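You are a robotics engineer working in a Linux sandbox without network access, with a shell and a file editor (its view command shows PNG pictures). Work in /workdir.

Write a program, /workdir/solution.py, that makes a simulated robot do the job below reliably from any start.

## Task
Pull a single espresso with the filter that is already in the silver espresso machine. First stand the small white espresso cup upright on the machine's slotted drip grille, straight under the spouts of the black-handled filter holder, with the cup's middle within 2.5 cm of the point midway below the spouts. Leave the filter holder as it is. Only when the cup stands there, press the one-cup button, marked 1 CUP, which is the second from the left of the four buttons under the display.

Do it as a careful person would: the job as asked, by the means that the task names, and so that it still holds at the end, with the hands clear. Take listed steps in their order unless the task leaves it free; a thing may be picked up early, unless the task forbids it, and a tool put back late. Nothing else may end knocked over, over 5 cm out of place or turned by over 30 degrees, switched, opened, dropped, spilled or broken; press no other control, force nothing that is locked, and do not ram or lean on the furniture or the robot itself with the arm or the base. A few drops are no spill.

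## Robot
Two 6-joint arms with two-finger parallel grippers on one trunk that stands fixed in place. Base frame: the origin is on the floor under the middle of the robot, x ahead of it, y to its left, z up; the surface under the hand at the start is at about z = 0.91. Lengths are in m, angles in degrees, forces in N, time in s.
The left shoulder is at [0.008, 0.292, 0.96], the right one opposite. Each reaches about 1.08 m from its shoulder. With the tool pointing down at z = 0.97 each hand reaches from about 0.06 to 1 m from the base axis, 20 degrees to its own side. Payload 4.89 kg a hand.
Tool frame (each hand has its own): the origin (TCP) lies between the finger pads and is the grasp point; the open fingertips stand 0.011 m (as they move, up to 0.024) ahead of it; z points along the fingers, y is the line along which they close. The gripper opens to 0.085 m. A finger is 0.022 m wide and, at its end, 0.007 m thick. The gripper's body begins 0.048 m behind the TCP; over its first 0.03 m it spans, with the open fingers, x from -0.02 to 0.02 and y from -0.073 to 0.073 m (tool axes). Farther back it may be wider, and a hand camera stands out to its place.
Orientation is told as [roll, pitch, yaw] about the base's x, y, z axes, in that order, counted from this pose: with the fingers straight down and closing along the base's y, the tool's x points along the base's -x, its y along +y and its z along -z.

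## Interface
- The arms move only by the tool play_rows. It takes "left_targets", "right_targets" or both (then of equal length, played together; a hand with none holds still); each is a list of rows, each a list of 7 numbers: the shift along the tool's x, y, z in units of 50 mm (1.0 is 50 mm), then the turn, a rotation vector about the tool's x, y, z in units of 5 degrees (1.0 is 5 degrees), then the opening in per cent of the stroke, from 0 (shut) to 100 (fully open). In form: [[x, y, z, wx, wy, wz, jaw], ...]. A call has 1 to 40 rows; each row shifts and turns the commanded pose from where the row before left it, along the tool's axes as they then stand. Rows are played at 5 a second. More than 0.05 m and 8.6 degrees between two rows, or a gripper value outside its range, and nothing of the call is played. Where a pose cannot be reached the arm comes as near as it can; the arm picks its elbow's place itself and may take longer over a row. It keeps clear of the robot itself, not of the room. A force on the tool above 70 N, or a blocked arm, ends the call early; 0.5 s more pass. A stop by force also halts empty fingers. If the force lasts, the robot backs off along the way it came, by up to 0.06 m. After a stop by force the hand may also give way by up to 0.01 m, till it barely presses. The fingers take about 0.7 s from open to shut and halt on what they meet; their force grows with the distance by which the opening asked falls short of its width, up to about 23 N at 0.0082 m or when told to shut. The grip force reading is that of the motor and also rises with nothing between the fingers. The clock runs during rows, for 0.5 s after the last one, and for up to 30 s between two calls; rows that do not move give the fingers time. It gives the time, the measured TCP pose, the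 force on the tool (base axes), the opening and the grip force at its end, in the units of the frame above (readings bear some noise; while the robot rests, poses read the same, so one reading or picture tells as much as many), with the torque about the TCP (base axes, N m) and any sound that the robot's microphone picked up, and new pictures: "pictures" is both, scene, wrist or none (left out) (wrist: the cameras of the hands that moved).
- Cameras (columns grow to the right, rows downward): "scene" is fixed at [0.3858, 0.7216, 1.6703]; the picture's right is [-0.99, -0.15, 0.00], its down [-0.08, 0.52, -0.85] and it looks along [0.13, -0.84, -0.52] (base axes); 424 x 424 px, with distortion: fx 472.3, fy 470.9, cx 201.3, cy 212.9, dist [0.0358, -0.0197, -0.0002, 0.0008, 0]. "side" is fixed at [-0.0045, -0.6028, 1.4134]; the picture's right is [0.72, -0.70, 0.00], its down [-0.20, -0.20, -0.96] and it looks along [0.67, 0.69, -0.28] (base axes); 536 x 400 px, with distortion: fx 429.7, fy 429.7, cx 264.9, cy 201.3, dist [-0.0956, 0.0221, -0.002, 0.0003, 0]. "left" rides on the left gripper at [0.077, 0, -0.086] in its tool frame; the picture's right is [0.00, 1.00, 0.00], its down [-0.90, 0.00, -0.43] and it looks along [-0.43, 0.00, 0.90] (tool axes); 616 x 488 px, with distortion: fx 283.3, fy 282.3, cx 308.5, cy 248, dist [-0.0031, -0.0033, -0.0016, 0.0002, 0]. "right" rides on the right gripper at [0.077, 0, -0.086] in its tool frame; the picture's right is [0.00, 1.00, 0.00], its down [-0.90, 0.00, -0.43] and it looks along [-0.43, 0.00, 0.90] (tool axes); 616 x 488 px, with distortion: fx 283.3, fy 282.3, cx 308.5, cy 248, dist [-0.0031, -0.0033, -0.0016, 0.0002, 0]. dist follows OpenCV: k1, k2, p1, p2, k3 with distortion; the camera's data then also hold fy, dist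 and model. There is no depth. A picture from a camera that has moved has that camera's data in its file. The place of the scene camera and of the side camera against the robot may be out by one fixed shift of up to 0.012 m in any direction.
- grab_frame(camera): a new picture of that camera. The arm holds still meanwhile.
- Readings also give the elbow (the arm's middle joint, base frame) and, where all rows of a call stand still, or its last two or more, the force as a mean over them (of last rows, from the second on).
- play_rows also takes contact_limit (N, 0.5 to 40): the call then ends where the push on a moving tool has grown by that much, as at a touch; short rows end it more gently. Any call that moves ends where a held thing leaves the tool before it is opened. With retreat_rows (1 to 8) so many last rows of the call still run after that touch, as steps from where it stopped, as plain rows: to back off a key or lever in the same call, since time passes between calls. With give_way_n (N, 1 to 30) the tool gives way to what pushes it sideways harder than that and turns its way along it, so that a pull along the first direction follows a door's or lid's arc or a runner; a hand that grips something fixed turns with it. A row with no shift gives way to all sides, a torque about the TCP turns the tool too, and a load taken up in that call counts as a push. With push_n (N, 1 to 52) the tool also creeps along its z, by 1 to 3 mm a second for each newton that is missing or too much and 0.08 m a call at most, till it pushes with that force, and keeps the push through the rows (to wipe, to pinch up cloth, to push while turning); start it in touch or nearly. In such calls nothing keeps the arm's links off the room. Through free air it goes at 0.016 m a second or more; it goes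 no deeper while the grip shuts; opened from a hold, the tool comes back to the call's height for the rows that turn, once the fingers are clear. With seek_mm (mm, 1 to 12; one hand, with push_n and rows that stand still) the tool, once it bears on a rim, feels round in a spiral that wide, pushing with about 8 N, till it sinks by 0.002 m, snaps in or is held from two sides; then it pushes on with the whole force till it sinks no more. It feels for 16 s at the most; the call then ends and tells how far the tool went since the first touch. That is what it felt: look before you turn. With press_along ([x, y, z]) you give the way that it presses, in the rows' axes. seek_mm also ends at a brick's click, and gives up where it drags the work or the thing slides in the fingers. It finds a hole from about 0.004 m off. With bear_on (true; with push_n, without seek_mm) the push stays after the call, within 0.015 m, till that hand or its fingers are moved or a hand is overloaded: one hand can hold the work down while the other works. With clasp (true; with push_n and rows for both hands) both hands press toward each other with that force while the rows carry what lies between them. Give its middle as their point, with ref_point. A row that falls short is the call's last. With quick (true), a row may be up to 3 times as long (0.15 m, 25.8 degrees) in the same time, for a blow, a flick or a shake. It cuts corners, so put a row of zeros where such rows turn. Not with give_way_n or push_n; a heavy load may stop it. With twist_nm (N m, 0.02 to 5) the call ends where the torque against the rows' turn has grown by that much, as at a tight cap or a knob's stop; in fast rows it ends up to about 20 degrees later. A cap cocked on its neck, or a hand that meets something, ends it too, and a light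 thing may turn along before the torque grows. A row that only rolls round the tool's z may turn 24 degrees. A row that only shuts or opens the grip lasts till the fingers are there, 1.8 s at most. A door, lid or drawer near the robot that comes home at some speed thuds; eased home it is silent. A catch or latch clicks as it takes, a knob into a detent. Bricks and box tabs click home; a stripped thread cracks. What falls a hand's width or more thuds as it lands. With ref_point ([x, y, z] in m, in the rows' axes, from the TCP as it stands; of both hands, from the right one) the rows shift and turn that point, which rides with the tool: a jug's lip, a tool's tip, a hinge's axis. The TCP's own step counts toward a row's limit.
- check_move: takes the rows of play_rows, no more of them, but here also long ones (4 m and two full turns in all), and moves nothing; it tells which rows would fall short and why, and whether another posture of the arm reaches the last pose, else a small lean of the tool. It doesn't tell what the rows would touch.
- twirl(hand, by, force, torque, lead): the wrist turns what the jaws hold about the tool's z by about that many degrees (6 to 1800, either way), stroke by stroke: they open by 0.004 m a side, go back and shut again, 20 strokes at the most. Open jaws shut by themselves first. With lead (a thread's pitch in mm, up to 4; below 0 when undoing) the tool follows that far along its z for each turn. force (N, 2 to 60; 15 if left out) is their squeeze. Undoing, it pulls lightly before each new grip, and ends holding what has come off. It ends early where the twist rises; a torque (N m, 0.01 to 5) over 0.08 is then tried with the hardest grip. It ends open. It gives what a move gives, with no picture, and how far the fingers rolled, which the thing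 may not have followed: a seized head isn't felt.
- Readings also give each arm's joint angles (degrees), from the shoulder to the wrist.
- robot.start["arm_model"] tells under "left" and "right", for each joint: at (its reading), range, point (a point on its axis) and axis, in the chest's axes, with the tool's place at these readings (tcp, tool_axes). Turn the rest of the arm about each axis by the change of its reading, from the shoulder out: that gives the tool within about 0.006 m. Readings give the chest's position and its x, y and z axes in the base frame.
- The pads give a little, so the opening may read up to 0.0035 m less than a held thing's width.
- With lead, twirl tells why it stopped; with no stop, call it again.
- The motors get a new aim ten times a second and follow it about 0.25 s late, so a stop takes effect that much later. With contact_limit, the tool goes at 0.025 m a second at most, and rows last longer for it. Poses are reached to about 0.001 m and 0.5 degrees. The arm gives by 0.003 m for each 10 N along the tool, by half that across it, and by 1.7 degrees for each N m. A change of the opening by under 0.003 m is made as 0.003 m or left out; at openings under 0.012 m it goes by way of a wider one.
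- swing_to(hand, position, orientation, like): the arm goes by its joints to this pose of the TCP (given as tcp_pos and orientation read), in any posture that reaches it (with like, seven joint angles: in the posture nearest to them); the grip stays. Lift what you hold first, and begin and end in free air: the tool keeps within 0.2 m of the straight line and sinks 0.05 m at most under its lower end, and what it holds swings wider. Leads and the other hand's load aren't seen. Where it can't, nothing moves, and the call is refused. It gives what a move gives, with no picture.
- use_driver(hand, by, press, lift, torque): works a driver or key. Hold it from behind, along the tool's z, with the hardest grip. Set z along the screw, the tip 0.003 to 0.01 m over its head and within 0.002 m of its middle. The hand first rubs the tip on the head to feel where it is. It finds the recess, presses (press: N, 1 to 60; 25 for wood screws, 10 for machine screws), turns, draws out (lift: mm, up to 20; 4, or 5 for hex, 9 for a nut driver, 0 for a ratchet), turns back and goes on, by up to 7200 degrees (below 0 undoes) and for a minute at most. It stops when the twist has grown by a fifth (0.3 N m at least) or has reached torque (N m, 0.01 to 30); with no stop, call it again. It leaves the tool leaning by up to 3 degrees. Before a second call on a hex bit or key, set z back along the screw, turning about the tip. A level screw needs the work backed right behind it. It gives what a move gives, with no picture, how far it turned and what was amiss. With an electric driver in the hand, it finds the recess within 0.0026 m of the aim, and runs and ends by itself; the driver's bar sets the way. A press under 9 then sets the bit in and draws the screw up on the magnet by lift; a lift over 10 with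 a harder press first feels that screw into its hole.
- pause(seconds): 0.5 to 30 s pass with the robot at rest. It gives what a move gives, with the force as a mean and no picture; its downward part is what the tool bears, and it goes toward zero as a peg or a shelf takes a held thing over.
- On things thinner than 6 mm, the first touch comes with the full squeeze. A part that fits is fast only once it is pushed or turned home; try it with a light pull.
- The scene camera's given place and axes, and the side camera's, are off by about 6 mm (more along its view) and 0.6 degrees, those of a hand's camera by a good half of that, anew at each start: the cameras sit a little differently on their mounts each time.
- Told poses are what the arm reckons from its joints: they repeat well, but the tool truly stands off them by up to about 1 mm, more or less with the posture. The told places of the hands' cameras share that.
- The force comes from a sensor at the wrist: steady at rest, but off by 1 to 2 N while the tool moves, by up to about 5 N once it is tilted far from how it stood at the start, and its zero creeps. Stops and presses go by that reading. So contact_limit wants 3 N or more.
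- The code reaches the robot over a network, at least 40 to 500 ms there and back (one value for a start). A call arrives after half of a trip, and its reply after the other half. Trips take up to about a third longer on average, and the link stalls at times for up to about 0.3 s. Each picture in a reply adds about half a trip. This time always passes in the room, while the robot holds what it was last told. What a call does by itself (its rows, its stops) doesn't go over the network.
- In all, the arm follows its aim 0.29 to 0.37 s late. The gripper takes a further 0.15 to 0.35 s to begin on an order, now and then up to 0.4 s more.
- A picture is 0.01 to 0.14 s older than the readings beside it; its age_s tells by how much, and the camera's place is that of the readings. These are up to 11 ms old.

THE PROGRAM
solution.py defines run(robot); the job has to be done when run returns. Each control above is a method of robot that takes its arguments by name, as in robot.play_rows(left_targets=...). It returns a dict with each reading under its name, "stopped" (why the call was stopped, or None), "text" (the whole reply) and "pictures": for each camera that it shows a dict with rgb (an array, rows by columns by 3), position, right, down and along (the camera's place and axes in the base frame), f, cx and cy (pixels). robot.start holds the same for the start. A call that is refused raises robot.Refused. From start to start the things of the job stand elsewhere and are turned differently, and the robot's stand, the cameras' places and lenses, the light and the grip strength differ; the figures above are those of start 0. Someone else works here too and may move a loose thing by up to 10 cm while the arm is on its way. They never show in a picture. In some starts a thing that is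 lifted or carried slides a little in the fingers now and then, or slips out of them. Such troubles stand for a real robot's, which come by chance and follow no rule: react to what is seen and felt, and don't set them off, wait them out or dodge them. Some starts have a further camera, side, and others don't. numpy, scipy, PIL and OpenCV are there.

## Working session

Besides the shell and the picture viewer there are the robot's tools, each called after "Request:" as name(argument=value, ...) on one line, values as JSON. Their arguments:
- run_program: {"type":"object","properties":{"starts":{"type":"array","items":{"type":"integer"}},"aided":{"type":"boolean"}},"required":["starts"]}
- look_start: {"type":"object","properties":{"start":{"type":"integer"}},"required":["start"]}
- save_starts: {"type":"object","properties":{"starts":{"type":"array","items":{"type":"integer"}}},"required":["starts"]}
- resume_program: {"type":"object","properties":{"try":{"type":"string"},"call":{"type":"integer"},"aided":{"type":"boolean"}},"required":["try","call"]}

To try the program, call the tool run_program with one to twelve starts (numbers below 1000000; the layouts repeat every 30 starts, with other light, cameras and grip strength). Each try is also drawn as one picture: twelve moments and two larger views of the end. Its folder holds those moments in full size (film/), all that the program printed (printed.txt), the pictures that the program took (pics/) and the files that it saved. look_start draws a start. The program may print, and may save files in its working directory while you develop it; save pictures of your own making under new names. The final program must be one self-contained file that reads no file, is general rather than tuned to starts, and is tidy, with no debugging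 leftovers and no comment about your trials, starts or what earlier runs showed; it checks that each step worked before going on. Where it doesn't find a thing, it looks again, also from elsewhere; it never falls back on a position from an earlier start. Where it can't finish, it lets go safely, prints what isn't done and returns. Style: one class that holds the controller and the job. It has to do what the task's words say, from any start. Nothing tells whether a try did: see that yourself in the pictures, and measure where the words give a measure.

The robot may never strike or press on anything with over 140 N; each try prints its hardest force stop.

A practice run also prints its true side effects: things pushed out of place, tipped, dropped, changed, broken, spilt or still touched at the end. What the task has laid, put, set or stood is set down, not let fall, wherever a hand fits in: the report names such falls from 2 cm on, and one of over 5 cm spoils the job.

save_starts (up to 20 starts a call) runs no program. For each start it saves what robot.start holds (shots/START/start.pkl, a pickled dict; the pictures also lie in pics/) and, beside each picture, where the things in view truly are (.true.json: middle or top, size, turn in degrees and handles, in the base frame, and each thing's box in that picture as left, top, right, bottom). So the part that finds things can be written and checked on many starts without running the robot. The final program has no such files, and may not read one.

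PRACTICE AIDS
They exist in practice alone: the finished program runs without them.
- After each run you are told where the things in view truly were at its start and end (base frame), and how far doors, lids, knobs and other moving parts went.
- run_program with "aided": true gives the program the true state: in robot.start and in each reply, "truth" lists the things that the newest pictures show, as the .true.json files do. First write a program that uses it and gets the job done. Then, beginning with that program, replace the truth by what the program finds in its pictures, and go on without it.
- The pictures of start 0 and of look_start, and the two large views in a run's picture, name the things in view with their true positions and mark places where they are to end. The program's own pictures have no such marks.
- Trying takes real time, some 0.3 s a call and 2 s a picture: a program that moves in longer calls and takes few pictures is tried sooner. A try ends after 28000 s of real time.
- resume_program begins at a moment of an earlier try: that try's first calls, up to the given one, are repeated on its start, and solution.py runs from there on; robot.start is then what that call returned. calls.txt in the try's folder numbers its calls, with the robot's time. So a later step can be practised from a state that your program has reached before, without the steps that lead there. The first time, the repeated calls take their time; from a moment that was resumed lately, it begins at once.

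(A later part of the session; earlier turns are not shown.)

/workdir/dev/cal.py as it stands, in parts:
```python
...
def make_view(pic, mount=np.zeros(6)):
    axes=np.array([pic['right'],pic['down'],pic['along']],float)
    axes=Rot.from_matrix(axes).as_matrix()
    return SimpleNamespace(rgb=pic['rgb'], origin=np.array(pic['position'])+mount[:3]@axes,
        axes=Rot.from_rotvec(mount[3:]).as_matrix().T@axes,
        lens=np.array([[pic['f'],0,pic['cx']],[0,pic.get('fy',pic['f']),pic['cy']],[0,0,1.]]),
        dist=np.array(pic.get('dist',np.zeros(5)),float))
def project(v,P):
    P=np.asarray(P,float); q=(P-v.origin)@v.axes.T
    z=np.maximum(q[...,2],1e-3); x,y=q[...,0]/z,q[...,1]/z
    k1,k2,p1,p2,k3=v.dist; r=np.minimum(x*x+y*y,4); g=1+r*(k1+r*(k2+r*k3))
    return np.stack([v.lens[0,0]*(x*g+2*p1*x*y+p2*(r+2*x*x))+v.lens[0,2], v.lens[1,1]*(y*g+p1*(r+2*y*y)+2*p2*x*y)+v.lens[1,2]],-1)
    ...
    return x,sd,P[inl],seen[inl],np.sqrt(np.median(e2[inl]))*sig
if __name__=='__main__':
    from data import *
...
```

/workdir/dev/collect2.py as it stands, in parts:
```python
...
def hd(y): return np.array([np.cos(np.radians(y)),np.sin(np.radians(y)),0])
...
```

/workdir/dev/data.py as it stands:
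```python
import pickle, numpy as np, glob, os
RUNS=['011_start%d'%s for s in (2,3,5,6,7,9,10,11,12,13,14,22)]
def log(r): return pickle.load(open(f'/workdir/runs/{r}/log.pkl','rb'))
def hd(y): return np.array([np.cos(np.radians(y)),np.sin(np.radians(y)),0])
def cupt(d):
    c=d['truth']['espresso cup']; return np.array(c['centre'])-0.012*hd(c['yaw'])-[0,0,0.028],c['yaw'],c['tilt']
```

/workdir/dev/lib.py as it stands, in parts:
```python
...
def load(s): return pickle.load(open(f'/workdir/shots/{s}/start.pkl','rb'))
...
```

View /workdir/dev/v.png

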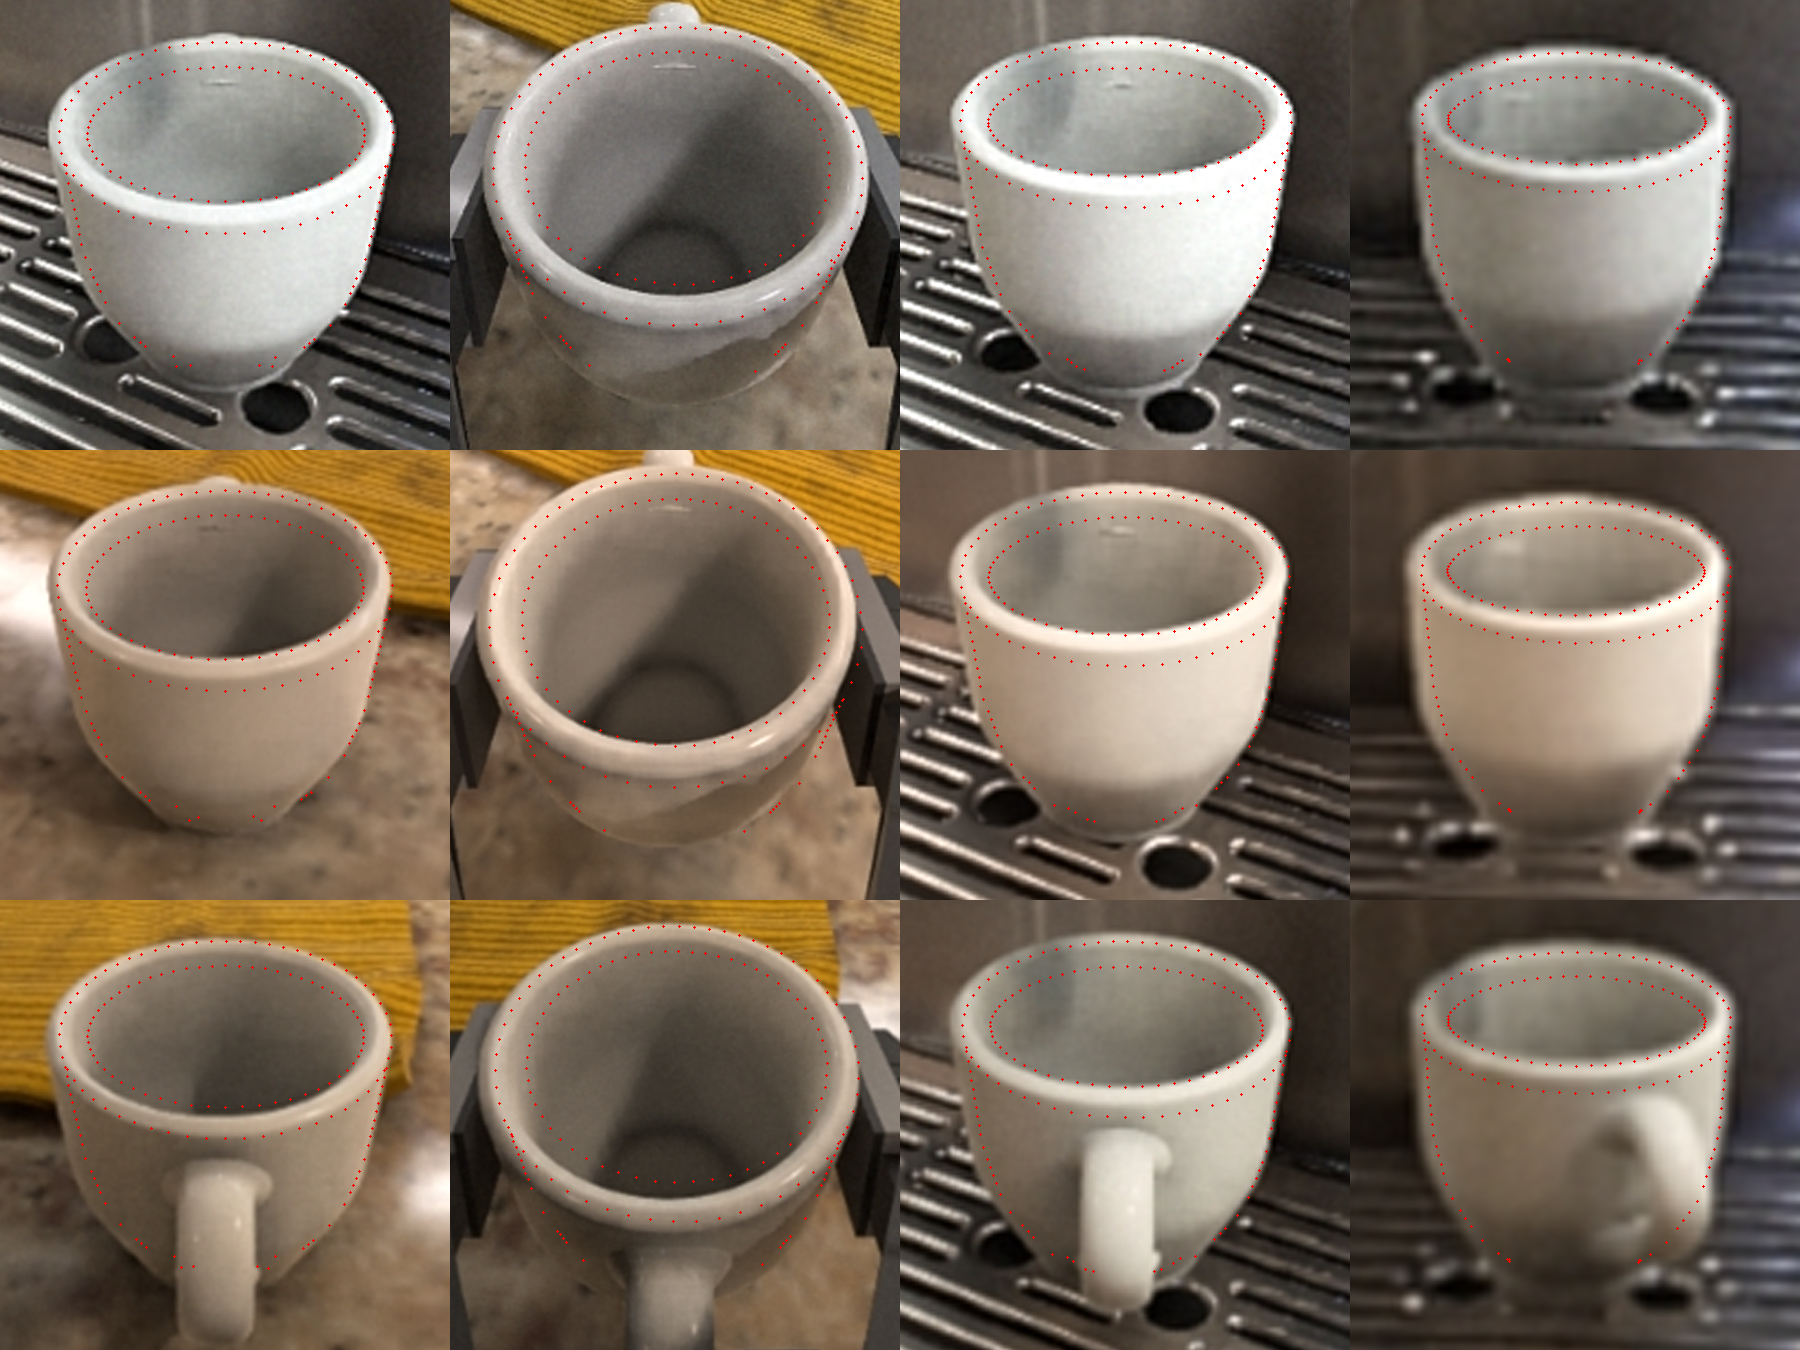

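```bash
cd /workdir/dev && cat > cache.py <<'E'
from data import *
M=pickle.load(open('mounts.pkl','rb'))
import cv2
for r in RUNS:
    L=log(r); out=[]
    for i,(t,d) in enumerate(L):
        if 'right' in d['pictures'] and 'espresso cup' in d['truth']:
            c=d['truth']['espresso cup']
            out.append(dict(run=r,i=i,tag=t,pic=d['pictures']['right'],mount=M[r][:6],cup=cupt(d),raw=c,tcp=np.array(d['right_tcp_pos']),ori=d['right_orientation'],width=d['right_width'],spot=np.array(L[5][1]['truth']['brewing spot']['top'])))
    pickle.dump(out,open(f'/tmp/{r}.pkl','wb'))
E
python cache.py; cat >> data.py <<'E'
def frames(tags=None,runs=RUNS):
    for r in runs:
        for f in pickle.load(open(f'/tmp/{r}.pkl','rb')):
            if tags is None or f['tag'] in tags: yield f
E
cat > cupm.py <<'E'
from cal import *
UP=np.array([0,0,1.])
RIM_R,RIM_Z,RIM_T=0.0280,0.0537,0.0023
PROFILE=np.array([[.0165,0.0],[.019,.005],[.0235,.012],[.0272,.020],[.0292,.03],[.0300,.041],[.0303,.052]])
def unit(a): return a/np.linalg.norm(a,axis=-1,keepdims=True)
def outline(v,foot,axis=UP):
    c=v.origin-foot; h=c@axis; e1=c-h*axis; D=np.linalg.norm(e1); e1=e1/D; e2=np.cross(axis,e1)
    ph=np.radians(np.arange(0,360,6))
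    rad=np.cos(ph)[:,None]*e1+np.sin(ph)[:,None]*e2
    ring=foot+RIM_Z*axis+RIM_R*rad
    n=unit(np.cross(np.cross(axis,rad),v.origin-ring))
    facing=np.einsum('ij,ij->i',unit(v.origin-ring),rad)
    far,near=facing<-0.03,facing>-0.1
    P=[(ring+RIM_T*n)[far],(ring-RIM_T*n)[near]]; N=[n[far],-n[near]]; kind=[np.zeros(far.sum()),np.ones(near.sum())]; par=[facing[far],facing[near]]
    z=np.arange(.008,.051,.003); r=np.interp(z,PROFILE[:,1],PROFILE[:,0]); s=np.gradient(r,z)
    cs=(r-s*(z-h))/D; ok=np.abs(cs)<.9
    for sg in(1,-1):
        rad=cs[ok,None]*e1+sg*np.sqrt(1-cs[ok,None]**2)*e2
        P.append(foot+z[ok,None]*axis+r[ok,None]*rad); N.append(unit(rad-s[ok,None]*axis)); kind.append(np.full(ok.sum(),2)); par.append(z[ok])
    return np.vstack(P),np.vstack(N),np.concatenate(kind),np.concatenate(par)
def prep(v):
    lab=cv2.cvtColor(cv2.GaussianBlur(v.rgb.astype(np.float32)/255,(0,0),0.7),cv2.COLOR_RGB2Lab)*np.float32([1,1.5,1.5])
    v.lab=lab; v.gx=cv2.Sobel(lab,-1,1,0,scale=1/8); v.gy=cv2.Sobel(lab,-1,0,1,scale=1/8)
    return v
def sample(img,uv,mode=cv2.INTER_LINEAR): return cv2.remap(img,uv.astype(np.float32),None,mode)
def edges(v,P,N,kind,reach):
    """offset (m) to the best edge along N, its strength"""
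    uv=project(v,P); d=(project(v,P+1e-4*N)-uv)/1e-4
    view=unit(P-v.origin); T=np.cross(view,N); t=unit(project(v,P+1e-4*T)-uv); n=np.stack([t[:,1],-t[:,0]],1)
    scale=np.einsum('ij,ij->i',d,n); n*=np.sign(scale)[:,None]; scale=np.abs(scale)
    w=max(reach*np.median(scale),1.2)
    s=np.arange(-np.ceil(2*w),np.ceil(2*w)+.1,.5)
    gn=gt=0
    for k in(-1,0,1):
        q=uv[:,None]+s[:,None]*n[:,None]+k*t[:,None]
        gx,gy=sample(v.gx,q,cv2.INTER_CUBIC),sample(v.gy,q,cv2.INTER_CUBIC)
        gn=gn+(gx*n[:,None,:1]+gy*n[:,None,1:])/3; gt=gt+(gx*t[:,None,:1]+gy*t[:,None,1:])/3
    g=np.linalg.norm(gn,axis=2); g=np.where((kind==1)[:,None],np.maximum(-gn[...,0],0),g); gt=np.linalg.norm(gt,axis=2)
    clean=np.maximum(g*g-2*gt*gt,0)/(g*g+gt*gt+0.8**2)
    peak=np.zeros(g.shape,bool); peak[:,1:-1]=(g[:,1:-1]>g[:,:-2])&(g[:,1:-1]>=g[:,2:])
    j=np.clip((peak*clean*np.sqrt(g)*np.exp(-.5*(s/w)**2)).argmax(1),1,len(s)-2); i=np.arange(len(j))
    a,b,c=g[i,j-1],g[i,j],g[i,j+1]
    off=s[j]+.25*np.clip((a-c)/np.minimum(a-2*b+c,-1e-6),-1,1)
    return off/scale,clean[i,j]*peak[i,j],scale
def fit(views,foot,axis=UP,slack=(.01,.01,.0005,.001),reach=.004):
    foot0,axis0=np.array(foot),np.array(axis); foot,axis=foot0.copy(),axis0.copy()
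    prior=1/np.array([*slack[:3],slack[3],slack[3]])**2
    for rc in np.maximum(reach*0.75**np.arange(12),0.0005):
        J=[];R=[];W=[];Q=[];KK=[];PP=[]
        e1=unit(np.cross([0,1,0],axis)); e2=np.cross(axis,e1); mid=foot+RIM_Z*axis
        for v in views:
            P,N,kind,par=outline(v,foot,axis); off,q,scale=edges(v,P,N,kind,rc)
            m=np.cross(P-mid,N); J.append(np.c_[N,m@e1,m@e2]); R.append(off)
            sg=np.hypot(.4/scale,.00015); c=np.maximum(rc/2,1.5*sg)
            W.append(q*np.where(kind==2,.4,1)/(sg**2*(1+(off/c)**2)**2)/4); Q.append(q/(1+(off/c)**4)); KK.append(kind); PP.append(par)
        J,R,W,Q,KK=np.vstack(J),np.concatenate(R),np.concatenate(W),np.concatenate(Q),np.concatenate(KK)
        lean=np.cross(axis0,axis); x=np.r_[mid-foot0-RIM_Z*axis0,lean@e1,lean@e2]
        dx=np.linalg.solve(J.T@(J*W[:,None])+np.diag(prior),J.T@(W*R)-prior*x)
        axis=Rot.from_rotvec(dx[3]*e1+dx[4]*e2).apply(axis); foot=mid+dx[:3]-RIM_Z*axis
    return SimpleNamespace(foot=foot,axis=axis,score=Q[KK<2].mean(),parts=[Q[KK==k].mean() if (KK==k).any() else 0 for k in range(3)],R=R,Q=Q,kind=KK,par=np.concatenate(PP))
def draw(v,c,size=300):
    m=c.foot+.035*c.axis; p=project(v,m); w=283*.055/np.linalg.norm(m-v.origin); k=size/2/w
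    A=np.array([[k,0,size/2-k*p[0]],[0,k,size/2-k*p[1]]])
    im=cv2.warpAffine(v.rgb,A,(size,size),flags=cv2.INTER_CUBIC)[...,::-1].copy()
    for p in project(v,outline(v,c.foot,c.axis)[0]): cv2.circle(im,tuple(np.round(A@[*p,1]).astype(int)),1,(0,0,255),-1)
    return im
if __name__=='__main__':
    from data import *
    np.set_printoptions(precision=2,suppress=True,linewidth=200)
    res={}; RR=[]
    for f in frames(('start','high','top','pre','around','grip','held','placed','check','taround','tgrip','theld')):
        if f['cup'][2]>0: continue
        v=prep(make_view(f['pic'],f['mount']))
        c=fit([v],f['cup'][0],reach=.002,slack=(.01,.01,.01,.001) if f['tag'] in ('held','grip') else (.01,.01,.0005,.001))
        res.setdefault(f['tag'],[]).append(np.r_[1000*(c.foot-f['cup'][0]),c.score,c.parts])
        if f['tag'] in('held','grip','placed','pre'): RR.append(np.c_[c.kind,c.par,c.R,c.Q,np.full(len(c.R),f['tag'] in('held','grip'))])
    for t,a in res.items(): a=np.array(a); print(t,len(a),'mean',a.mean(0),'sd',a.std(0)[:3],'min',a.min(0)[3:])
    RR=np.vstack(RR)
    for hh in(0,1):
      for k,bins in((0,np.arange(-1,.1,.15)),(1,np.arange(-.1,1,.15)),(2,np.arange(.0065,.052,.003))):
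        o=[]
        for a,b in zip(bins,bins[1:]):
            m=(RR[:,0]==k)&(RR[:,1]>=a)&(RR[:,1]<b)&(RR[:,3]>.1)&(RR[:,4]==hh)
            o.append(np.median(RR[m,2])*1000 if m.any() else np.nan)
        print(hh,k,np.array(o))
E
time python cupm.py
```

```text
start 12 mean [-0.39  0.07  0.13  0.7   0.61  0.79  0.55] sd [0.79 1.27 0.03] min [0.58 0.43 0.52 0.  ]
high 11 mean [-0.41  0.15  0.1   0.55  0.61  0.5   0.51] sd [0.54 0.96 0.08] min [0.32 0.11 0.15 0.  ]
top 40 mean [-0.36  0.13  0.24  0.54  0.49  0.61  0.67] sd [0.67 0.77 0.17] min [0.3  0.14 0.02 0.24]
taround 9 mean [-0.75 -0.14  0.67  0.62  0.54  0.74  0.64] sd [0.73 0.81 0.27] min [0.36 0.21 0.57 0.15]
tgrip 8 mean [-0.58  0.13  0.51  0.56  0.47  0.71  0.69] sd [0.83 1.02 0.35] min [0.36 0.29 0.48 0.29]
theld 4 mean [-0.03  0.39  0.54  0.55  0.45  0.69  0.81] sd [1.27 1.52 0.46] min [0.38 0.16 0.67 0.74]
pre 32 mean [-0.16  0.24  0.52  0.52  0.29  0.78  0.59] sd [1.08 0.7  0.27] min [0.27 0.1  0.13 0.02]
around 30 mean [0.02 0.38 0.53 0.46 0.31 0.68 0.6 ] sd [0.98 0.64 0.31] min [0.16 0.12 0.04 0.07]
grip 14 mean [-0.66  0.05  1.92  0.75  0.71  0.79  0.5 ] sd [1.27 0.74 1.3 ] min [0.38 0.47 0.24 0.32]
held 38 mean [-0.91  0.    2.07  0.73  0.68  0.8   0.4 ] sd [0.95 0.86 0.67] min [0.02 0.02 0.   0.  ]
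placed 28 mean [0.27 0.18 0.59 0.71 0.63 0.8  0.51] sd [1.43 0.71 0.3 ] min [0.18 0.21 0.12 0.04]
check 28 mean [2.03 0.93 0.24 0.82 0.77 0.88 0.5 ] sd [1.79 1.87 0.07] min [0.28 0.53 0.01 0.17]
0 0 [0.53 0.43 0.4  0.37 0.32 0.3  0.28]
0 1 [-0.24 -0.17 -0.14 -0.1  -0.03 -0.02 -0.04]
0 2 [ 0.69  0.28 -0.08 -0.03 -0.05  0.53  0.54  0.48  0.32  0.22  0.12  0.05  0.06  0.14  0.12]
1 0 [  nan  0.17  0.06 -0.03 -0.11 -0.19 -0.15]
1 1 [-0.22 -0.02 -0.01 -0.05   nan   nan   nan]
1 2 [  nan   nan   nan   nan   nan  0.15  0.17 -0.   -0.17 -0.24 -0.31 -0.39 -0.31 -0.32 -0.27]
real	0m5.071s
user	0m5.041s
sys	0m0.439s
```

```bash
cd /workdir/dev && cat > t8.py <<'E'
import cupm
from cupm import *; from data import *
np.set_printoptions(precision=2,suppress=True,linewidth=200)
FR=[(f,prep(make_view(f['pic'],f['mount']))) for f in frames(('top','pre','around','grip','placed','taround')) if f['cup'][2]==0 and np.linalg.norm(f['cup'][0]-f['tcp'])<.2]
# linear regression of residuals on shape terms, with per-view xy free
for it in range(4):
    A=[];b=[];Z=[]
    for f,v in FR:
        ft=f['cup'][0].copy(); ft[2]=.91 if ft[2]<.93 else .961
        c=fit([v],ft,reach=.0015,slack=(.01,.01,.00003,.0001))
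        if c.score<.3: continue
        P,N,kind,par=outline(v,c.foot); off,q,scale=edges(v,P,N,kind,.0006)
        rad=unit((P-c.foot)*[1,1,0]); nr=(N*rad).sum(1); nz=N[:,2]
        k0,k1,k2=[(kind==k)*1. for k in range(3)]
        zs=cupm.PROFILE[:,1]; hat=np.array([np.interp(par,zs,np.eye(len(zs))[i]) for i in range(len(zs))]).T
        X=np.c_[nr*(k0+k1),nz*(k0+k1),k0+k1,0.001/scale/0.001*0.001,hat*(k2*nr)[:,None]]
        w=np.sqrt(q/(1+(off/.0006)**2)**2)*np.minimum(scale/2000,1)
        Jn=N[:,:2]*w[:,None]; Pm=np.eye(len(w))-Jn@np.linalg.pinv(Jn)
        A.append(Pm@(X*w[:,None])); b.append(Pm@(off*w))
    A=np.vstack(A);b=np.concatenate(b); A[:,3]=0 if it<9 else A[:,3]
    x=np.linalg.solve(A.T@A+.5*np.eye(A.shape[1]),A.T@b)
    cupm.RIM_R+=x[0]; cupm.RIM_Z+=x[1]; cupm.RIM_T+=x[2]; cupm.PROFILE[:,0]+=x[4:]
    print(np.array([cupm.RIM_R,cupm.RIM_Z,cupm.RIM_T])*1000,cupm.PROFILE[:,0]*1000,np.std(b)*1000,len(b))
E
python t8.py
```

```text
[28.17 53.89  2.28] [16.5  20.1  23.51 27.41 29.52 29.99 30.42] 0.16769182987552558 10044
[28.39 53.9   2.26] [16.5  20.45 23.66 27.73 29.75 30.1  30.6 ] 0.16330020732958989 10434
[28.56 53.9   2.23] [16.5  20.69 23.81 28.   29.9  30.22 30.74] 0.15408988853669311 10358
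[28.66 53.94  2.21] [16.5  20.82 23.87 28.17 29.96 30.29 30.8 ] 0.1461781104108898 10366
```

```bash
cd /workdir/dev && sed -i 's/for it in range(4)/for it in range(12)/; s/A\[:,3\]=0 if it<9 else A\[:,3\]/A[:,3]=0/' t8.py && python t8.py | tail -5
```

```text
[28.74 54.03  2.16] [16.5  20.98 23.91 28.48 29.96 30.37 30.85] 0.13617278706716537 10656
[28.75 54.03  2.15] [16.5  20.99 23.92 28.52 29.95 30.37 30.85] 0.13586976022822522 10656
[28.75 54.03  2.15] [16.5  20.99 23.93 28.55 29.95 30.38 30.86] 0.13563313565992138 10656
[28.75 54.04  2.15] [16.5  20.99 23.93 28.57 29.94 30.37 30.85] 0.1354223458823021 10656
[28.75 54.03  2.15] [16.5  20.98 23.94 28.58 29.94 30.38 30.86] 0.13539792802457373 10656
```

```bash
cd /workdir/dev && sed -i 's/^RIM_R,RIM_Z,RIM_T=.*/RIM_R,RIM_Z,RIM_T=0.02875,0.054,0.00215/; s/^PROFILE=.*/PROFILE=np.array([[.017,0.0],[.0203,.005],[.0244,.012],[.0282,.020],[.0299,.03],[.0304,.041],[.03085,.052]])/' cupm.py && python cupm.py
```

```text
start 12 mean [-0.14  0.12 -0.02  0.94  0.92  0.95  0.71] sd [1.1  1.62 0.04] min [0.86 0.8  0.83 0.  ]
high 11 mean [-0.53 -0.11 -0.05  0.84  0.83  0.85  0.69] sd [0.91 1.59 0.06] min [0.3  0.15 0.14 0.  ]
top 40 mean [-0.08  0.36 -0.06  0.84  0.82  0.87  0.86] sd [0.97 1.2  0.26] min [0.24 0.43 0.03 0.33]
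taround 9 mean [-0.84  0.13 -0.12  0.72  0.76  0.67  0.72] sd [0.46 1.65 0.5 ] min [0.56 0.49 0.58 0.07]
tgrip 8 mean [-0.69  0.14 -0.21  0.57  0.57  0.57  0.72] sd [0.53 1.8  0.29] min [0.42 0.44 0.35 0.15]
theld 4 mean [ 0.76  0.7  -0.38  0.57  0.52  0.65  0.86] sd [0.68 0.86 0.36] min [0.35 0.17 0.61 0.83]
pre 32 mean [1.06 0.77 0.03 0.78 0.76 0.81 0.71] sd [1.12 0.72 0.19] min [0.23 0.36 0.09 0.02]
around 30 mean [0.85 0.79 0.08 0.72 0.69 0.75 0.75] sd [1.11 0.7  0.29] min [0.2  0.27 0.08 0.06]
grip 14 mean [0.93 0.83 0.15 0.81 0.77 0.86 0.64] sd [1.03 0.72 0.39] min [0.71 0.59 0.73 0.5 ]
held 38 mean [ 0.7   0.96 -0.03  0.77  0.74  0.82  0.61] sd [0.89 0.79 0.55] min [0.03 0.03 0.   0.  ]
placed 28 mean [1.69 1.03 0.01 0.87 0.9  0.83 0.61] sd [1.26 0.81 0.21] min [0.17 0.22 0.12 0.02]
check 28 mean [2.92 1.42 0.03 0.91 0.94 0.87 0.7 ] sd [1.71 1.91 0.08] min [0.84 0.8  0.77 0.42]
0 0 [ 0.19  0.11 -0.02 -0.07 -0.06 -0.03 -0.04]
0 1 [ 0.22  0.16  0.06 -0.   -0.04 -0.08 -0.02]
0 2 [ 0.34 -0.08 -0.35 -0.35 -0.47  0.19  0.29  0.13  0.04  0.01 -0.02 -0.02  0.   -0.   -0.07]
1 0 [  nan  0.08  0.02 -0.02 -0.05 -0.07  0.01]
1 1 [-0.09  0.06  0.03 -0.05   nan   nan   nan]
1 2 [  nan   nan   nan   nan -0.35  0.25  0.24  0.05 -0.06 -0.1  -0.12 -0.05  0.04  0.02  0.02]
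```

```bash
cd /workdir/dev && cat > t9.py <<'E'
from cupm import *; from data import *
np.set_printoptions(precision=2,suppress=True,linewidth=200)
ims=[];X=[];Y=[]
for f in frames(('start','high','top','pre','around','grip','held','placed','check','taround','tgrip','theld')):
    if f['cup'][2]>0: continue
    v=prep(make_view(f['pic'],f['mount']))
    c=fit([v],f['cup'][0],reach=.003,slack=(.01,.01,.01,.001) if f['tag'] in ('held','grip','tgrip','theld') else (.01,.01,.001,.001))
    if c.score<.55:
        im=draw(v,c); cv2.putText(im,f"{f['run'][9:]}:{f['i']} {f['tag']} {c.score:.2f}",(5,18),0,.55,(0,255,0),2); ims.append(im)
    elif f['tag'] in('top','start','high'):
        e=1000*(c.foot-f['cup'][0]); h=hd(f['cup'][1]); X+=[[h[0],-h[1],1,0],[h[1],h[0],0,1]]; Y+=list(e[:2])
print(np.linalg.lstsq(np.array(X),np.array(Y),rcond=None)[0],len(ims))
ims=ims[:24]
while len(ims)%6: ims.append(ims[0]*0)
cv2.imwrite('v.png',np.vstack([np.hstack(ims[i:i+6]) for i in range(0,len(ims),6)]))
E
python t9.py
```

```text
[ 1.36 -0.19 -0.27 -0.21] 8
```

View /workdir/dev/v.png

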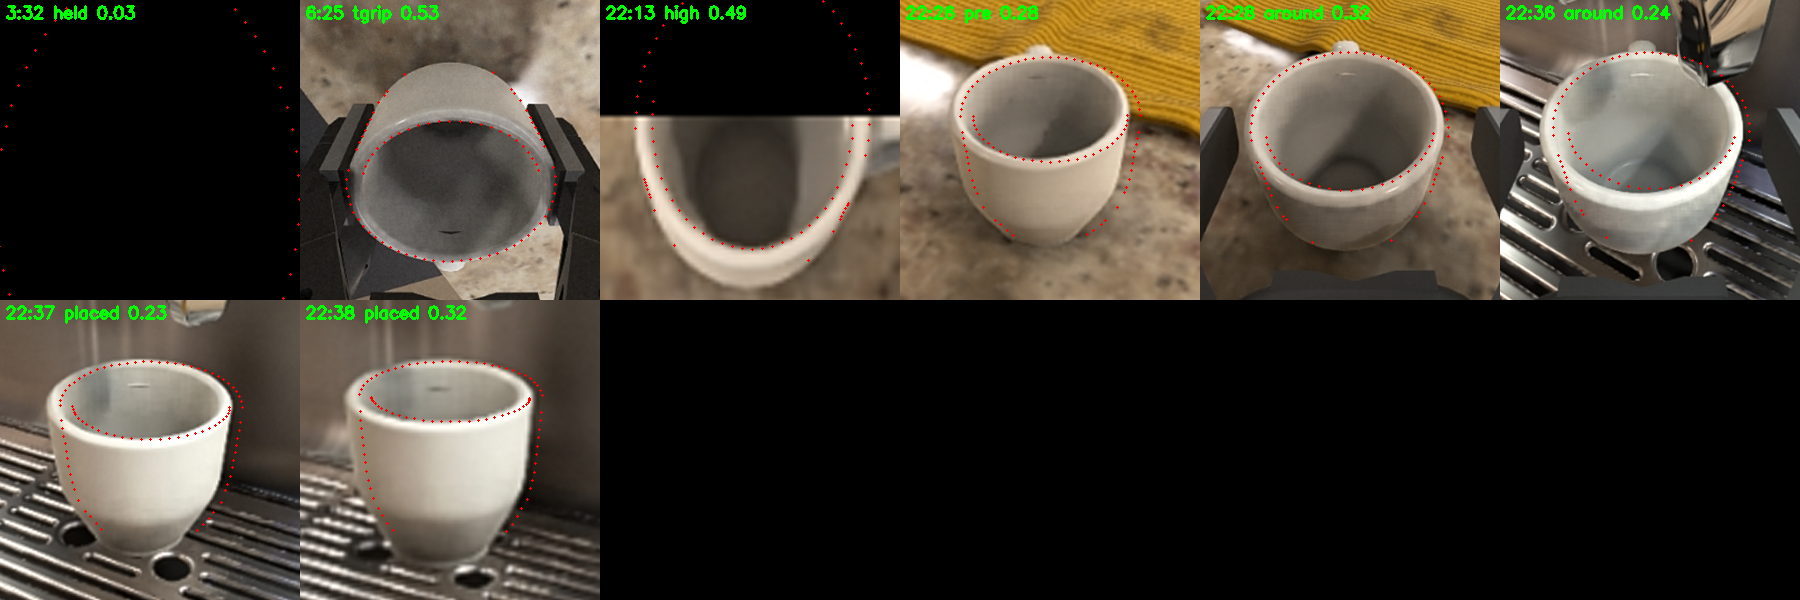

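```bash
cd /workdir && for r in 005 006 007 008 009; do echo == $r; ls runs/${r}_start0; cat runs/${r}_start0/printed.txt | cut -c1-400 | tail -8; done; cat dev/spill_body.py
```

```text
== 005
calls.txt
film
film.png
pics
printed.txt
solution.py
 t 83.2 None [[0.8399, 0.0512, 1.004], [-1.3, 75.9, -153.1], [-0.2, -1.3, 0.9], 0.0852, 0.0, [20.7, 46.3, 0.0, 57.5, -0.5, -82.7, -1.5]]
 t 85.8 None [[0.6105, -0.0723, 1.0045], [0.7, 75.9, -151.2], [0.6, -1.1, 1.1], 0.0852, 0.0, [15.9, 12.5, 0.0, 110.6, 18.7, -78.1, -3.2]]
 t 87.8 None [[0.6118, -0.0707, 1.2042], [-45.3, 89.9, 144.5], [0.9, -2.1, -0.7], 0.0, 19.1, [26.7, 4.7, 0.0, 97.0, 11.6, -106.9, 0.1]]
 t 89.9 None [[0.7131, 0.0668, 1.2023], [-24.0, 89.8, 156.2], [0.7, -2.2, -0.4], 0.0, 18.5, [37.6, 33.0, 0.0, 59.0, 1.7, -127.5, 0.3]]
 t 92.9 stopped in row 9 (right hand): the force on the tool changed by as much as was asked; the commanded pose now lies on the row's line, as far along as the tool got [[0.7318, 0.0671, 1.202], [-150.5, 90.0, 29.6], [-3.9, -3.5, 0.1], 0.0, 12.5, [36.7, 34.9, 0.0, 56.1, 1.1, -126.5, 0.0]]
 t 94.5 None [[0.6542, 0.0672, 1.2015], [-151.5, 89.9, 28.6], [0.4, -1.9, -0.3], 0.0, 18.6, [41.2, 27.3, 0.0, 68.0, 5.5, -131.0, 0.0]]
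 t 107.5 None [[0.6547, 0.0673, 1.2014], [-144.9, 90.0, 35.2], [1.1, -2.4, -0.2], 0.0, 18.7, [41.2, 27.4, 0.0, 68.0, 5.4, -131.0, 0.0]]
AXIS OFF [ 0.00014774 -0.00012279] {'name': 'espresso cup', 'centre': [0.849, 0.048, 0.989], 'size': [0.084, 0.06, 0.056], 'yaw': -9.0, 'tilt': 0, 'foot_top_z': [0.961, 1.017], 'handles': [[0.887, 0.042, 0.998]]}
== 006
calls.txt
film
film.png
pics
printed.txt
solution.py
AXIS OFF [0.00114774 0.00287721] {'name': 'espresso cup', 'centre': [0.85, 0.051, 0.989], 'size': [0.084, 0.06, 0.056], 'yaw': -9.0, 'tilt': 0, 'foot_top_z': [0.961, 1.017], 'handles': [[0.888, 0.045, 0.998]]}
== 007
calls.txt
film
film.png
pics
printed.txt
solution.py
AXIS OFF [-0.00085226 -0.00312279] {'name': 'espresso cup', 'centre': [0.848, 0.045, 0.989], 'size': [0.084, 0.06, 0.056], 'yaw': -9.0, 'tilt': 0, 'foot_top_z': [0.961, 1.017], 'handles': [[0.886, 0.039, 0.998]]}
== 008
calls.txt
film
film.png
pics
printed.txt
solution.py
AXIS OFF [0.00114774 0.00087721] {'name': 'espresso cup', 'centre': [0.85, 0.049, 0.989], 'size': [0.084, 0.06, 0.056], 'yaw': -9.0, 'tilt': 0, 'foot_top_z': [0.961, 1.017], 'handles': [[0.888, 0.043, 0.998]]}
== 009
calls.txt
film
film.png
pics
printed.txt
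solution.py
AXIS OFF [0.00114774 0.00487721] {'name': 'espresso cup', 'centre': [0.85, 0.053, 0.989], 'size': [0.084, 0.06, 0.056], 'yaw': -9.0, 'tilt': 0, 'foot_top_z': [0.961, 1.017], 'handles': [[0.888, 0.047, 0.998]]}
def run(robot):
    b=B(robot); b.jaw['right']=0
    def axis(r):
        c=[t for t in r['truth'] if t['name']=='espresso cup'][0]; a=np.radians(c['yaw'])
        return np.array(c['centre'][:2])-0.012*np.array([np.cos(a),np.sin(a)]),c
    spot=np.array([.837,.05,.961]); goal=spot[:2]+OFF
    R=aim(28,14); f=aim(28,0)[:,2]
    r=b.take(robot.pause(seconds=0.5)); p=b.pose('right')[0]
    d=p[:2]-axis(r)[0]
    t=np.r_[goal+d,spot[2]+.042]
    r=b.move('right',t+[0,0,.008],R,contact_limit=5)
    r=b.move('right',t+[0,0,-.005],R,contact_limit=3)
    p=b.pose('right')[0]
    b.move('right',p,R,jaw=100)
    r=b.move('right',p-0.26*f+[0,0,.0],R)
    bt=np.array([.754,.067,1.202])
    b.move('right',p-0.26*f+[0,0,.2],aim(10,0),jaw=0)
    b.move('right',bt+[-.04,0,0],aim(0,0))
    b.move('right',bt+[-.015,0,0],aim(0,0),contact_limit=6,step=0.003)
    b.move('right',bt+[-.1,0,0],aim(0,0))
    b.take(robot.pause(seconds=12))
    print('AXIS OFF',axis(r)[0]-spot[:2],axis(r)[1])
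```

```bash
cd /workdir/dev && sed -i 's/0.012\*hd/0.0106*hd/' data.py && python cache.py && cat >> cupm.py <<'E'
def best_fit(views,foot,axis=UP,slack=(.01,.01,.001,.001)):
    v=views[0]; side=unit(np.cross(UP,foot-v.origin)); up=unit(np.cross(foot-v.origin,side))
    fw=np.cross(side,UP)
    return max((fit(views,foot+a*side+b*fw,axis,slack,.003) for a,b in((0,0),(.004,0),(-.004,0),(0,.005),(0,-.005))),key=lambda c:c.score)
E
cat > t10.py <<'E'
from cupm import *; from data import *
import sys
np.set_printoptions(precision=1,suppress=True,linewidth=200)
for r in RUNS:
    o=[]
    for f in frames(('start','top','pre','grip','placed','check'),[r]):
        if f['cup'][2]>0: continue
        v=prep(make_view(f['pic'],f['mount']))
        c=best_fit([v],f['cup'][0],slack=(.01,.01,.01,.001) if f['tag'] in ('held','grip','tgrip','theld') else (.01,.01,.001,.001))
        e=1000*(c.foot-f['cup'][0]); o.append('%s %.1f,%.1f,%.1f'%(f['tag'][:2],*e))
    print(r[9:],' | '.join(o[:2]+o[-7:]))
E
python t10.py
```

```text
2 st 0.2,-1.6,-0.3 | to -0.1,-1.0,0.1 | pr 0.2,-0.8,0.4 | pr -0.0,-0.8,0.5 | gr -0.1,-1.0,0.5 | pl 0.4,-1.6,0.5 | pl 2.1,-0.8,0.0 | ch 3.6,-0.6,0.2 | ch 2.4,-1.8,0.5
3 st 0.6,0.6,-0.1 | to 0.5,0.5,-0.4 | pr 1.2,0.6,-0.1 | pr 1.3,0.8,-0.2 | gr 1.2,0.8,-0.2 | pl 1.8,0.3,-0.5 | pl 2.8,0.8,-0.7 | ch 2.5,1.0,-0.2 | ch 3.0,-0.4,-0.0
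5 st 0.4,-1.5,-0.2 | pr 0.8,-0.9,-0.1 | pr 1.4,-1.6,-0.0 | pr 1.2,-1.6,0.1 | gr 0.3,-0.9,0.4 | pl 1.4,-1.0,0.1 | pl 2.5,-0.1,-0.3 | ch 2.6,-0.6,-0.2 | ch 3.3,-1.1,0.2
6 st -0.9,-0.3,0.0 | to -0.5,0.4,0.4 | pr -1.3,0.2,0.1 | pr -1.4,0.2,0.2 | gr -1.5,0.2,0.4 | pl -1.5,0.3,0.1 | pl -0.1,1.4,-0.4 | ch 0.9,1.2,-0.6 | ch 0.0,0.1,0.0
7 st -0.1,-0.9,0.1 | to -0.6,-0.8,0.0 | pr -0.5,-0.1,0.4 | pr -0.2,-0.1,0.4 | gr -0.6,-0.1,0.4 | pl 0.1,0.0,0.2 | pl 1.8,0.7,-0.2 | ch 3.0,1.6,-0.3 | ch 2.2,-0.1,0.3
9 st 1.6,-0.1,-0.1 | to 1.2,-0.5,-0.2 | pr 1.6,-0.2,0.5 | pr 1.6,-0.1,0.3 | gr 1.6,0.5,0.5 | pl 2.0,0.1,0.4 | pl 2.9,0.7,0.2 | ch 5.5,2.0,0.1 | ch 4.7,0.2,0.2
10 st -0.4,1.4,-0.2 | to 0.1,0.9,0.1 | pr -0.3,0.6,-0.0 | pr -0.4,0.9,0.3 | gr -0.9,0.5,0.3 | pl -0.3,1.2,0.0 | pl 1.0,2.0,0.1 | ch 2.3,2.2,-0.3 | ch 0.5,1.3,0.1
11 st 0.2,-1.0,-0.1 | to -0.1,-0.6,-0.9 | pr -0.0,0.3,-0.5 | pr 0.2,0.5,-0.7 | gr -0.4,0.2,-0.8 | pl 0.5,0.6,-0.7 | pl 1.2,0.6,-0.7 | ch 1.5,0.4,-0.4 | ch 1.4,0.2,-0.0
12 st 0.9,0.6,-0.1 | pr 0.0,1.2,-0.1 | st 0.9,0.6,-0.1 | pr 0.0,1.2,-0.1 | pr 0.1,1.1,0.2 | pl 0.0,0.5,0.4 | pl 1.8,1.4,-0.0 | ch 2.5,1.2,-0.0 | ch 2.2,0.2,0.3
13 st 1.4,1.5,0.1 | pr 0.3,1.3,0.6 | pr 0.3,1.3,0.6 | pr 0.1,1.2,0.4 | gr 0.2,1.4,0.5 | pl 0.7,1.7,0.8 | pl 2.7,2.7,0.4 | ch 4.5,3.1,0.1 | ch 3.4,1.3,0.6
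14 st -1.1,0.9,-0.3 | to -0.5,-0.1,-0.3 | pr -0.8,-0.2,-0.3 | pr -0.4,0.2,-0.6 | gr -0.6,0.3,-0.3 | pl -1.3,-0.1,-0.5 | pl -0.5,0.3,-0.6 | ch -0.8,-0.2,-0.4 | ch -2.3,-0.3,-0.1
22 st -1.1,-2.1,0.0 | to -1.2,-0.3,0.9 | to -1.1,0.7,0.3 | pr -3.6,3.2,0.9 | pr -3.9,2.8,1.3 | pl -3.9,4.7,1.4 | pl -0.7,6.9,1.0 | ch -0.4,7.1,0.5 | ch 0.5,6.1,0.3
```

```bash
cd /workdir/dev && cat > mach.py <<'E'
from cupm import *
def heading(y): return np.array([np.cos(np.radians(y)),np.sin(np.radians(y)),0])
def grid(w,h,step):
    return np.meshgrid(np.arange(-round(w/step),round(w/step)+1)*step,np.arange(-round(h/step),round(h/step)+1)*step)
def flatten(v,img,centre,right,down,w,h,step):
    a,b=grid(w,h,step)
    return cv2.remap(img,project(v,centre+a[...,None]*right+b[...,None]*down).astype(np.float32),None,cv2.INTER_LINEAR,borderMode=cv2.BORDER_REPLICATE)
def box(a,b,a0,b0,w,h): return (np.abs(a-a0)<w/2)&(np.abs(b-b0)<h/2)
def panel_pattern(step):
    a,b=grid(.068,.046,step); b=b-.027
    t=-1.2*box(a,b,-.0273,-.0443,.070,.0366)+2*box(a,b,-.027,-.044,.055,.013)+.4*(np.hypot(a-.04,b+.0446)<.0216)
    for y in(-.051,-.017,.017,.051): t=t-box(a,b,y,0,.021,.015)
    return t
def button_pattern(step):
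    a,b=grid(.016,.013,step); return -1.*box(a,b,0,0,.021,.015)+.5*box(a,b,0,0,.017,.004)
def match(v,img,pattern,centre,right,down,reach,step):
    t=cv2.GaussianBlur(pattern.astype(np.float32),(0,0),1.2)
    flat=flatten(v,img,centre,right,down,(t.shape[1]//2)*step+reach[0],(t.shape[0]//2)*step+reach[1],step)
    s=cv2.matchTemplate(flat,t,cv2.TM_CCOEFF_NORMED)
    i,j=np.array(np.unravel_index(s[1:-1,1:-1].argmax(),(s.shape[0]-2,s.shape[1]-2)))+1
    def sub(a,b,c): return np.clip(.5*(a-c)/min(a-2*b+c,-1e-9),-1,1)
    return float(s[i,j]),centre+step*((j+sub(*s[i,j-1:j+2])-s.shape[1]//2)*right+(i+sub(*s[i-1:i+2,j])-s.shape[0]//2)*down)
def shade(v): return np.log(cv2.cvtColor(v.rgb,cv2.COLOR_RGB2GRAY).astype(np.float32)+25)
def find_panel(v):
    img=shade(v); pat=panel_pattern(.002); best=(0,None,None)
    look=np.degrees(np.arctan2(v.axes[2,1],v.axes[2,0]))
    for yaw in look+np.array([-30,-15,0,15,30]):
        for d in np.geomspace(.2,.7,40):
            s,p=match(v,img,pat,v.origin+d*heading(look)-.2*d*UP,heading(yaw-90),-UP,(.8*d,.45*d),.002)
            if s>best[0]: best=(s,p-.027*UP,yaw)
    return best
def meet(origins,points):
    d=unit(np.array(points)-origins); M=np.eye(3)-d[:,:,None]*d[:,None,:]
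    p=np.linalg.solve(M.sum(0),np.einsum('nij,nj->i',M,origins))
    return p,np.linalg.norm(np.einsum('nij,nj->ni',M,p-np.array(origins)),axis=1)
def find_buttons(views,mid,yaw):
    pat=button_pattern(.0005); imgs=[shade(v) for v in views]
    P=[mid+o*heading(yaw+90) for o in(.051,.017,-.017,-.051)]
    for reach in(.013,.005):
        sc=[];er=[]
        for k in range(4):
            m=[match(v,im,pat,P[k],heading(yaw-90),-UP,(reach,reach),.0005) for v,im in zip(views,imgs)]
            P[k],e=meet([v.origin for v in views],[p for s,p in m]); sc+=[s for s,p in m]; er+=list(e)
        row=3*(P[0]-P[3])+P[1]-P[2]; yaw=np.degrees(np.arctan2(-row[0],row[1]))
    return np.array(P),yaw,min(sc),max(er)
if __name__=='__main__':
    from data import *
    import time
    np.set_printoptions(precision=1,suppress=True,linewidth=200)
    for r in RUNS:
        F=list(frames(('first','survey'),[r])); B=F[0]['spot']+[-.083,0,.241]
        t0=time.process_time()
        s,p,yaw=find_panel(make_view(F[0]['pic'])); t1=time.process_time()-t0
        P,y2,sc,er=find_buttons([make_view(f['pic'],f['mount']) for f in F[1:]],p,yaw)
        print(r,round(s,2),(p-B)*1000,round(yaw),round(t1,1),(P.mean(0)-B)*1000,round(y2,2),round(sc,2),round(er*1000,1),np.diff(P[:,1])*1000)
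E
python mach.py
```

```text
011_start2 0.84 [ 2.3  1.  -1.1] -5 1.6 [ 2.9 -1.2 -0.7] 0.01 0.6 1.4 [-33.4 -34.1 -33.7]
011_start3 0.8 [15.   3.5 -6. ] -5 1.5 [ 3.7  0.7 -1.2] -0.3 0.69 1.4 [-33.7 -34.  -33.7]
011_start5 0.79 [ 2.1 -0.5 -3.4] -6 1.4 [ 3.7 -1.  -1.2] -0.49 0.63 1.5 [-33.9 -34.1 -33.8]
011_start6 0.79 [2.1 0.6 2.2] -5 1.5 [ 1.8  0.1 -1.1] -0.36 0.66 1.5 [-33.9 -34.1 -33.8]
011_start7 0.77 [6.1 4.3 2.1] -5 1.4 [ 2.1  0.  -0.7] -0.5 0.66 1.5 [-33.8 -34.  -33.9]
011_start9 0.8 [-4.5  0.   2.4] -5 1.5 [ 3.6 -0.2 -0.4] 0.02 0.69 1.1 [-33.5 -33.9 -33.8]
011_start10 0.81 [-4.6  5.4  2.2] -5 1.4 [ 2.9  1.1 -1.1] -0.08 0.65 1.3 [-33.6 -34.1 -33.8]
011_start11 0.8 [ 6.1  1.7 -3.4] -5 1.5 [ 4.   0.5 -2. ] -0.72 0.65 1.3 [-34.  -34.2 -33.8]
011_start12 0.82 [-6.7 -0.8  4.8] -5 1.4 [ 3.6  0.9 -1. ] -0.29 0.63 1.3 [-33.7 -34.1 -33.8]
011_start13 0.83 [ 1.7  4.6 -0.7] -5 1.5 [ 2.5  0.9 -0.3] -0.12 0.61 1.2 [-33.6 -34.1 -33.8]
011_start14 0.84 [ 6.  -0.9  1.2] -5 1.3 [ 2.6  0.  -2.1] -0.09 0.59 0.9 [-33.5 -34.1 -33.7]
011_start22 0.79 [-6.9  4.6  3.2] -5 1.4 [-1.3  4.8  0.3] 0.48 0.67 1.3 [-33.6 -34.  -33.9]
```

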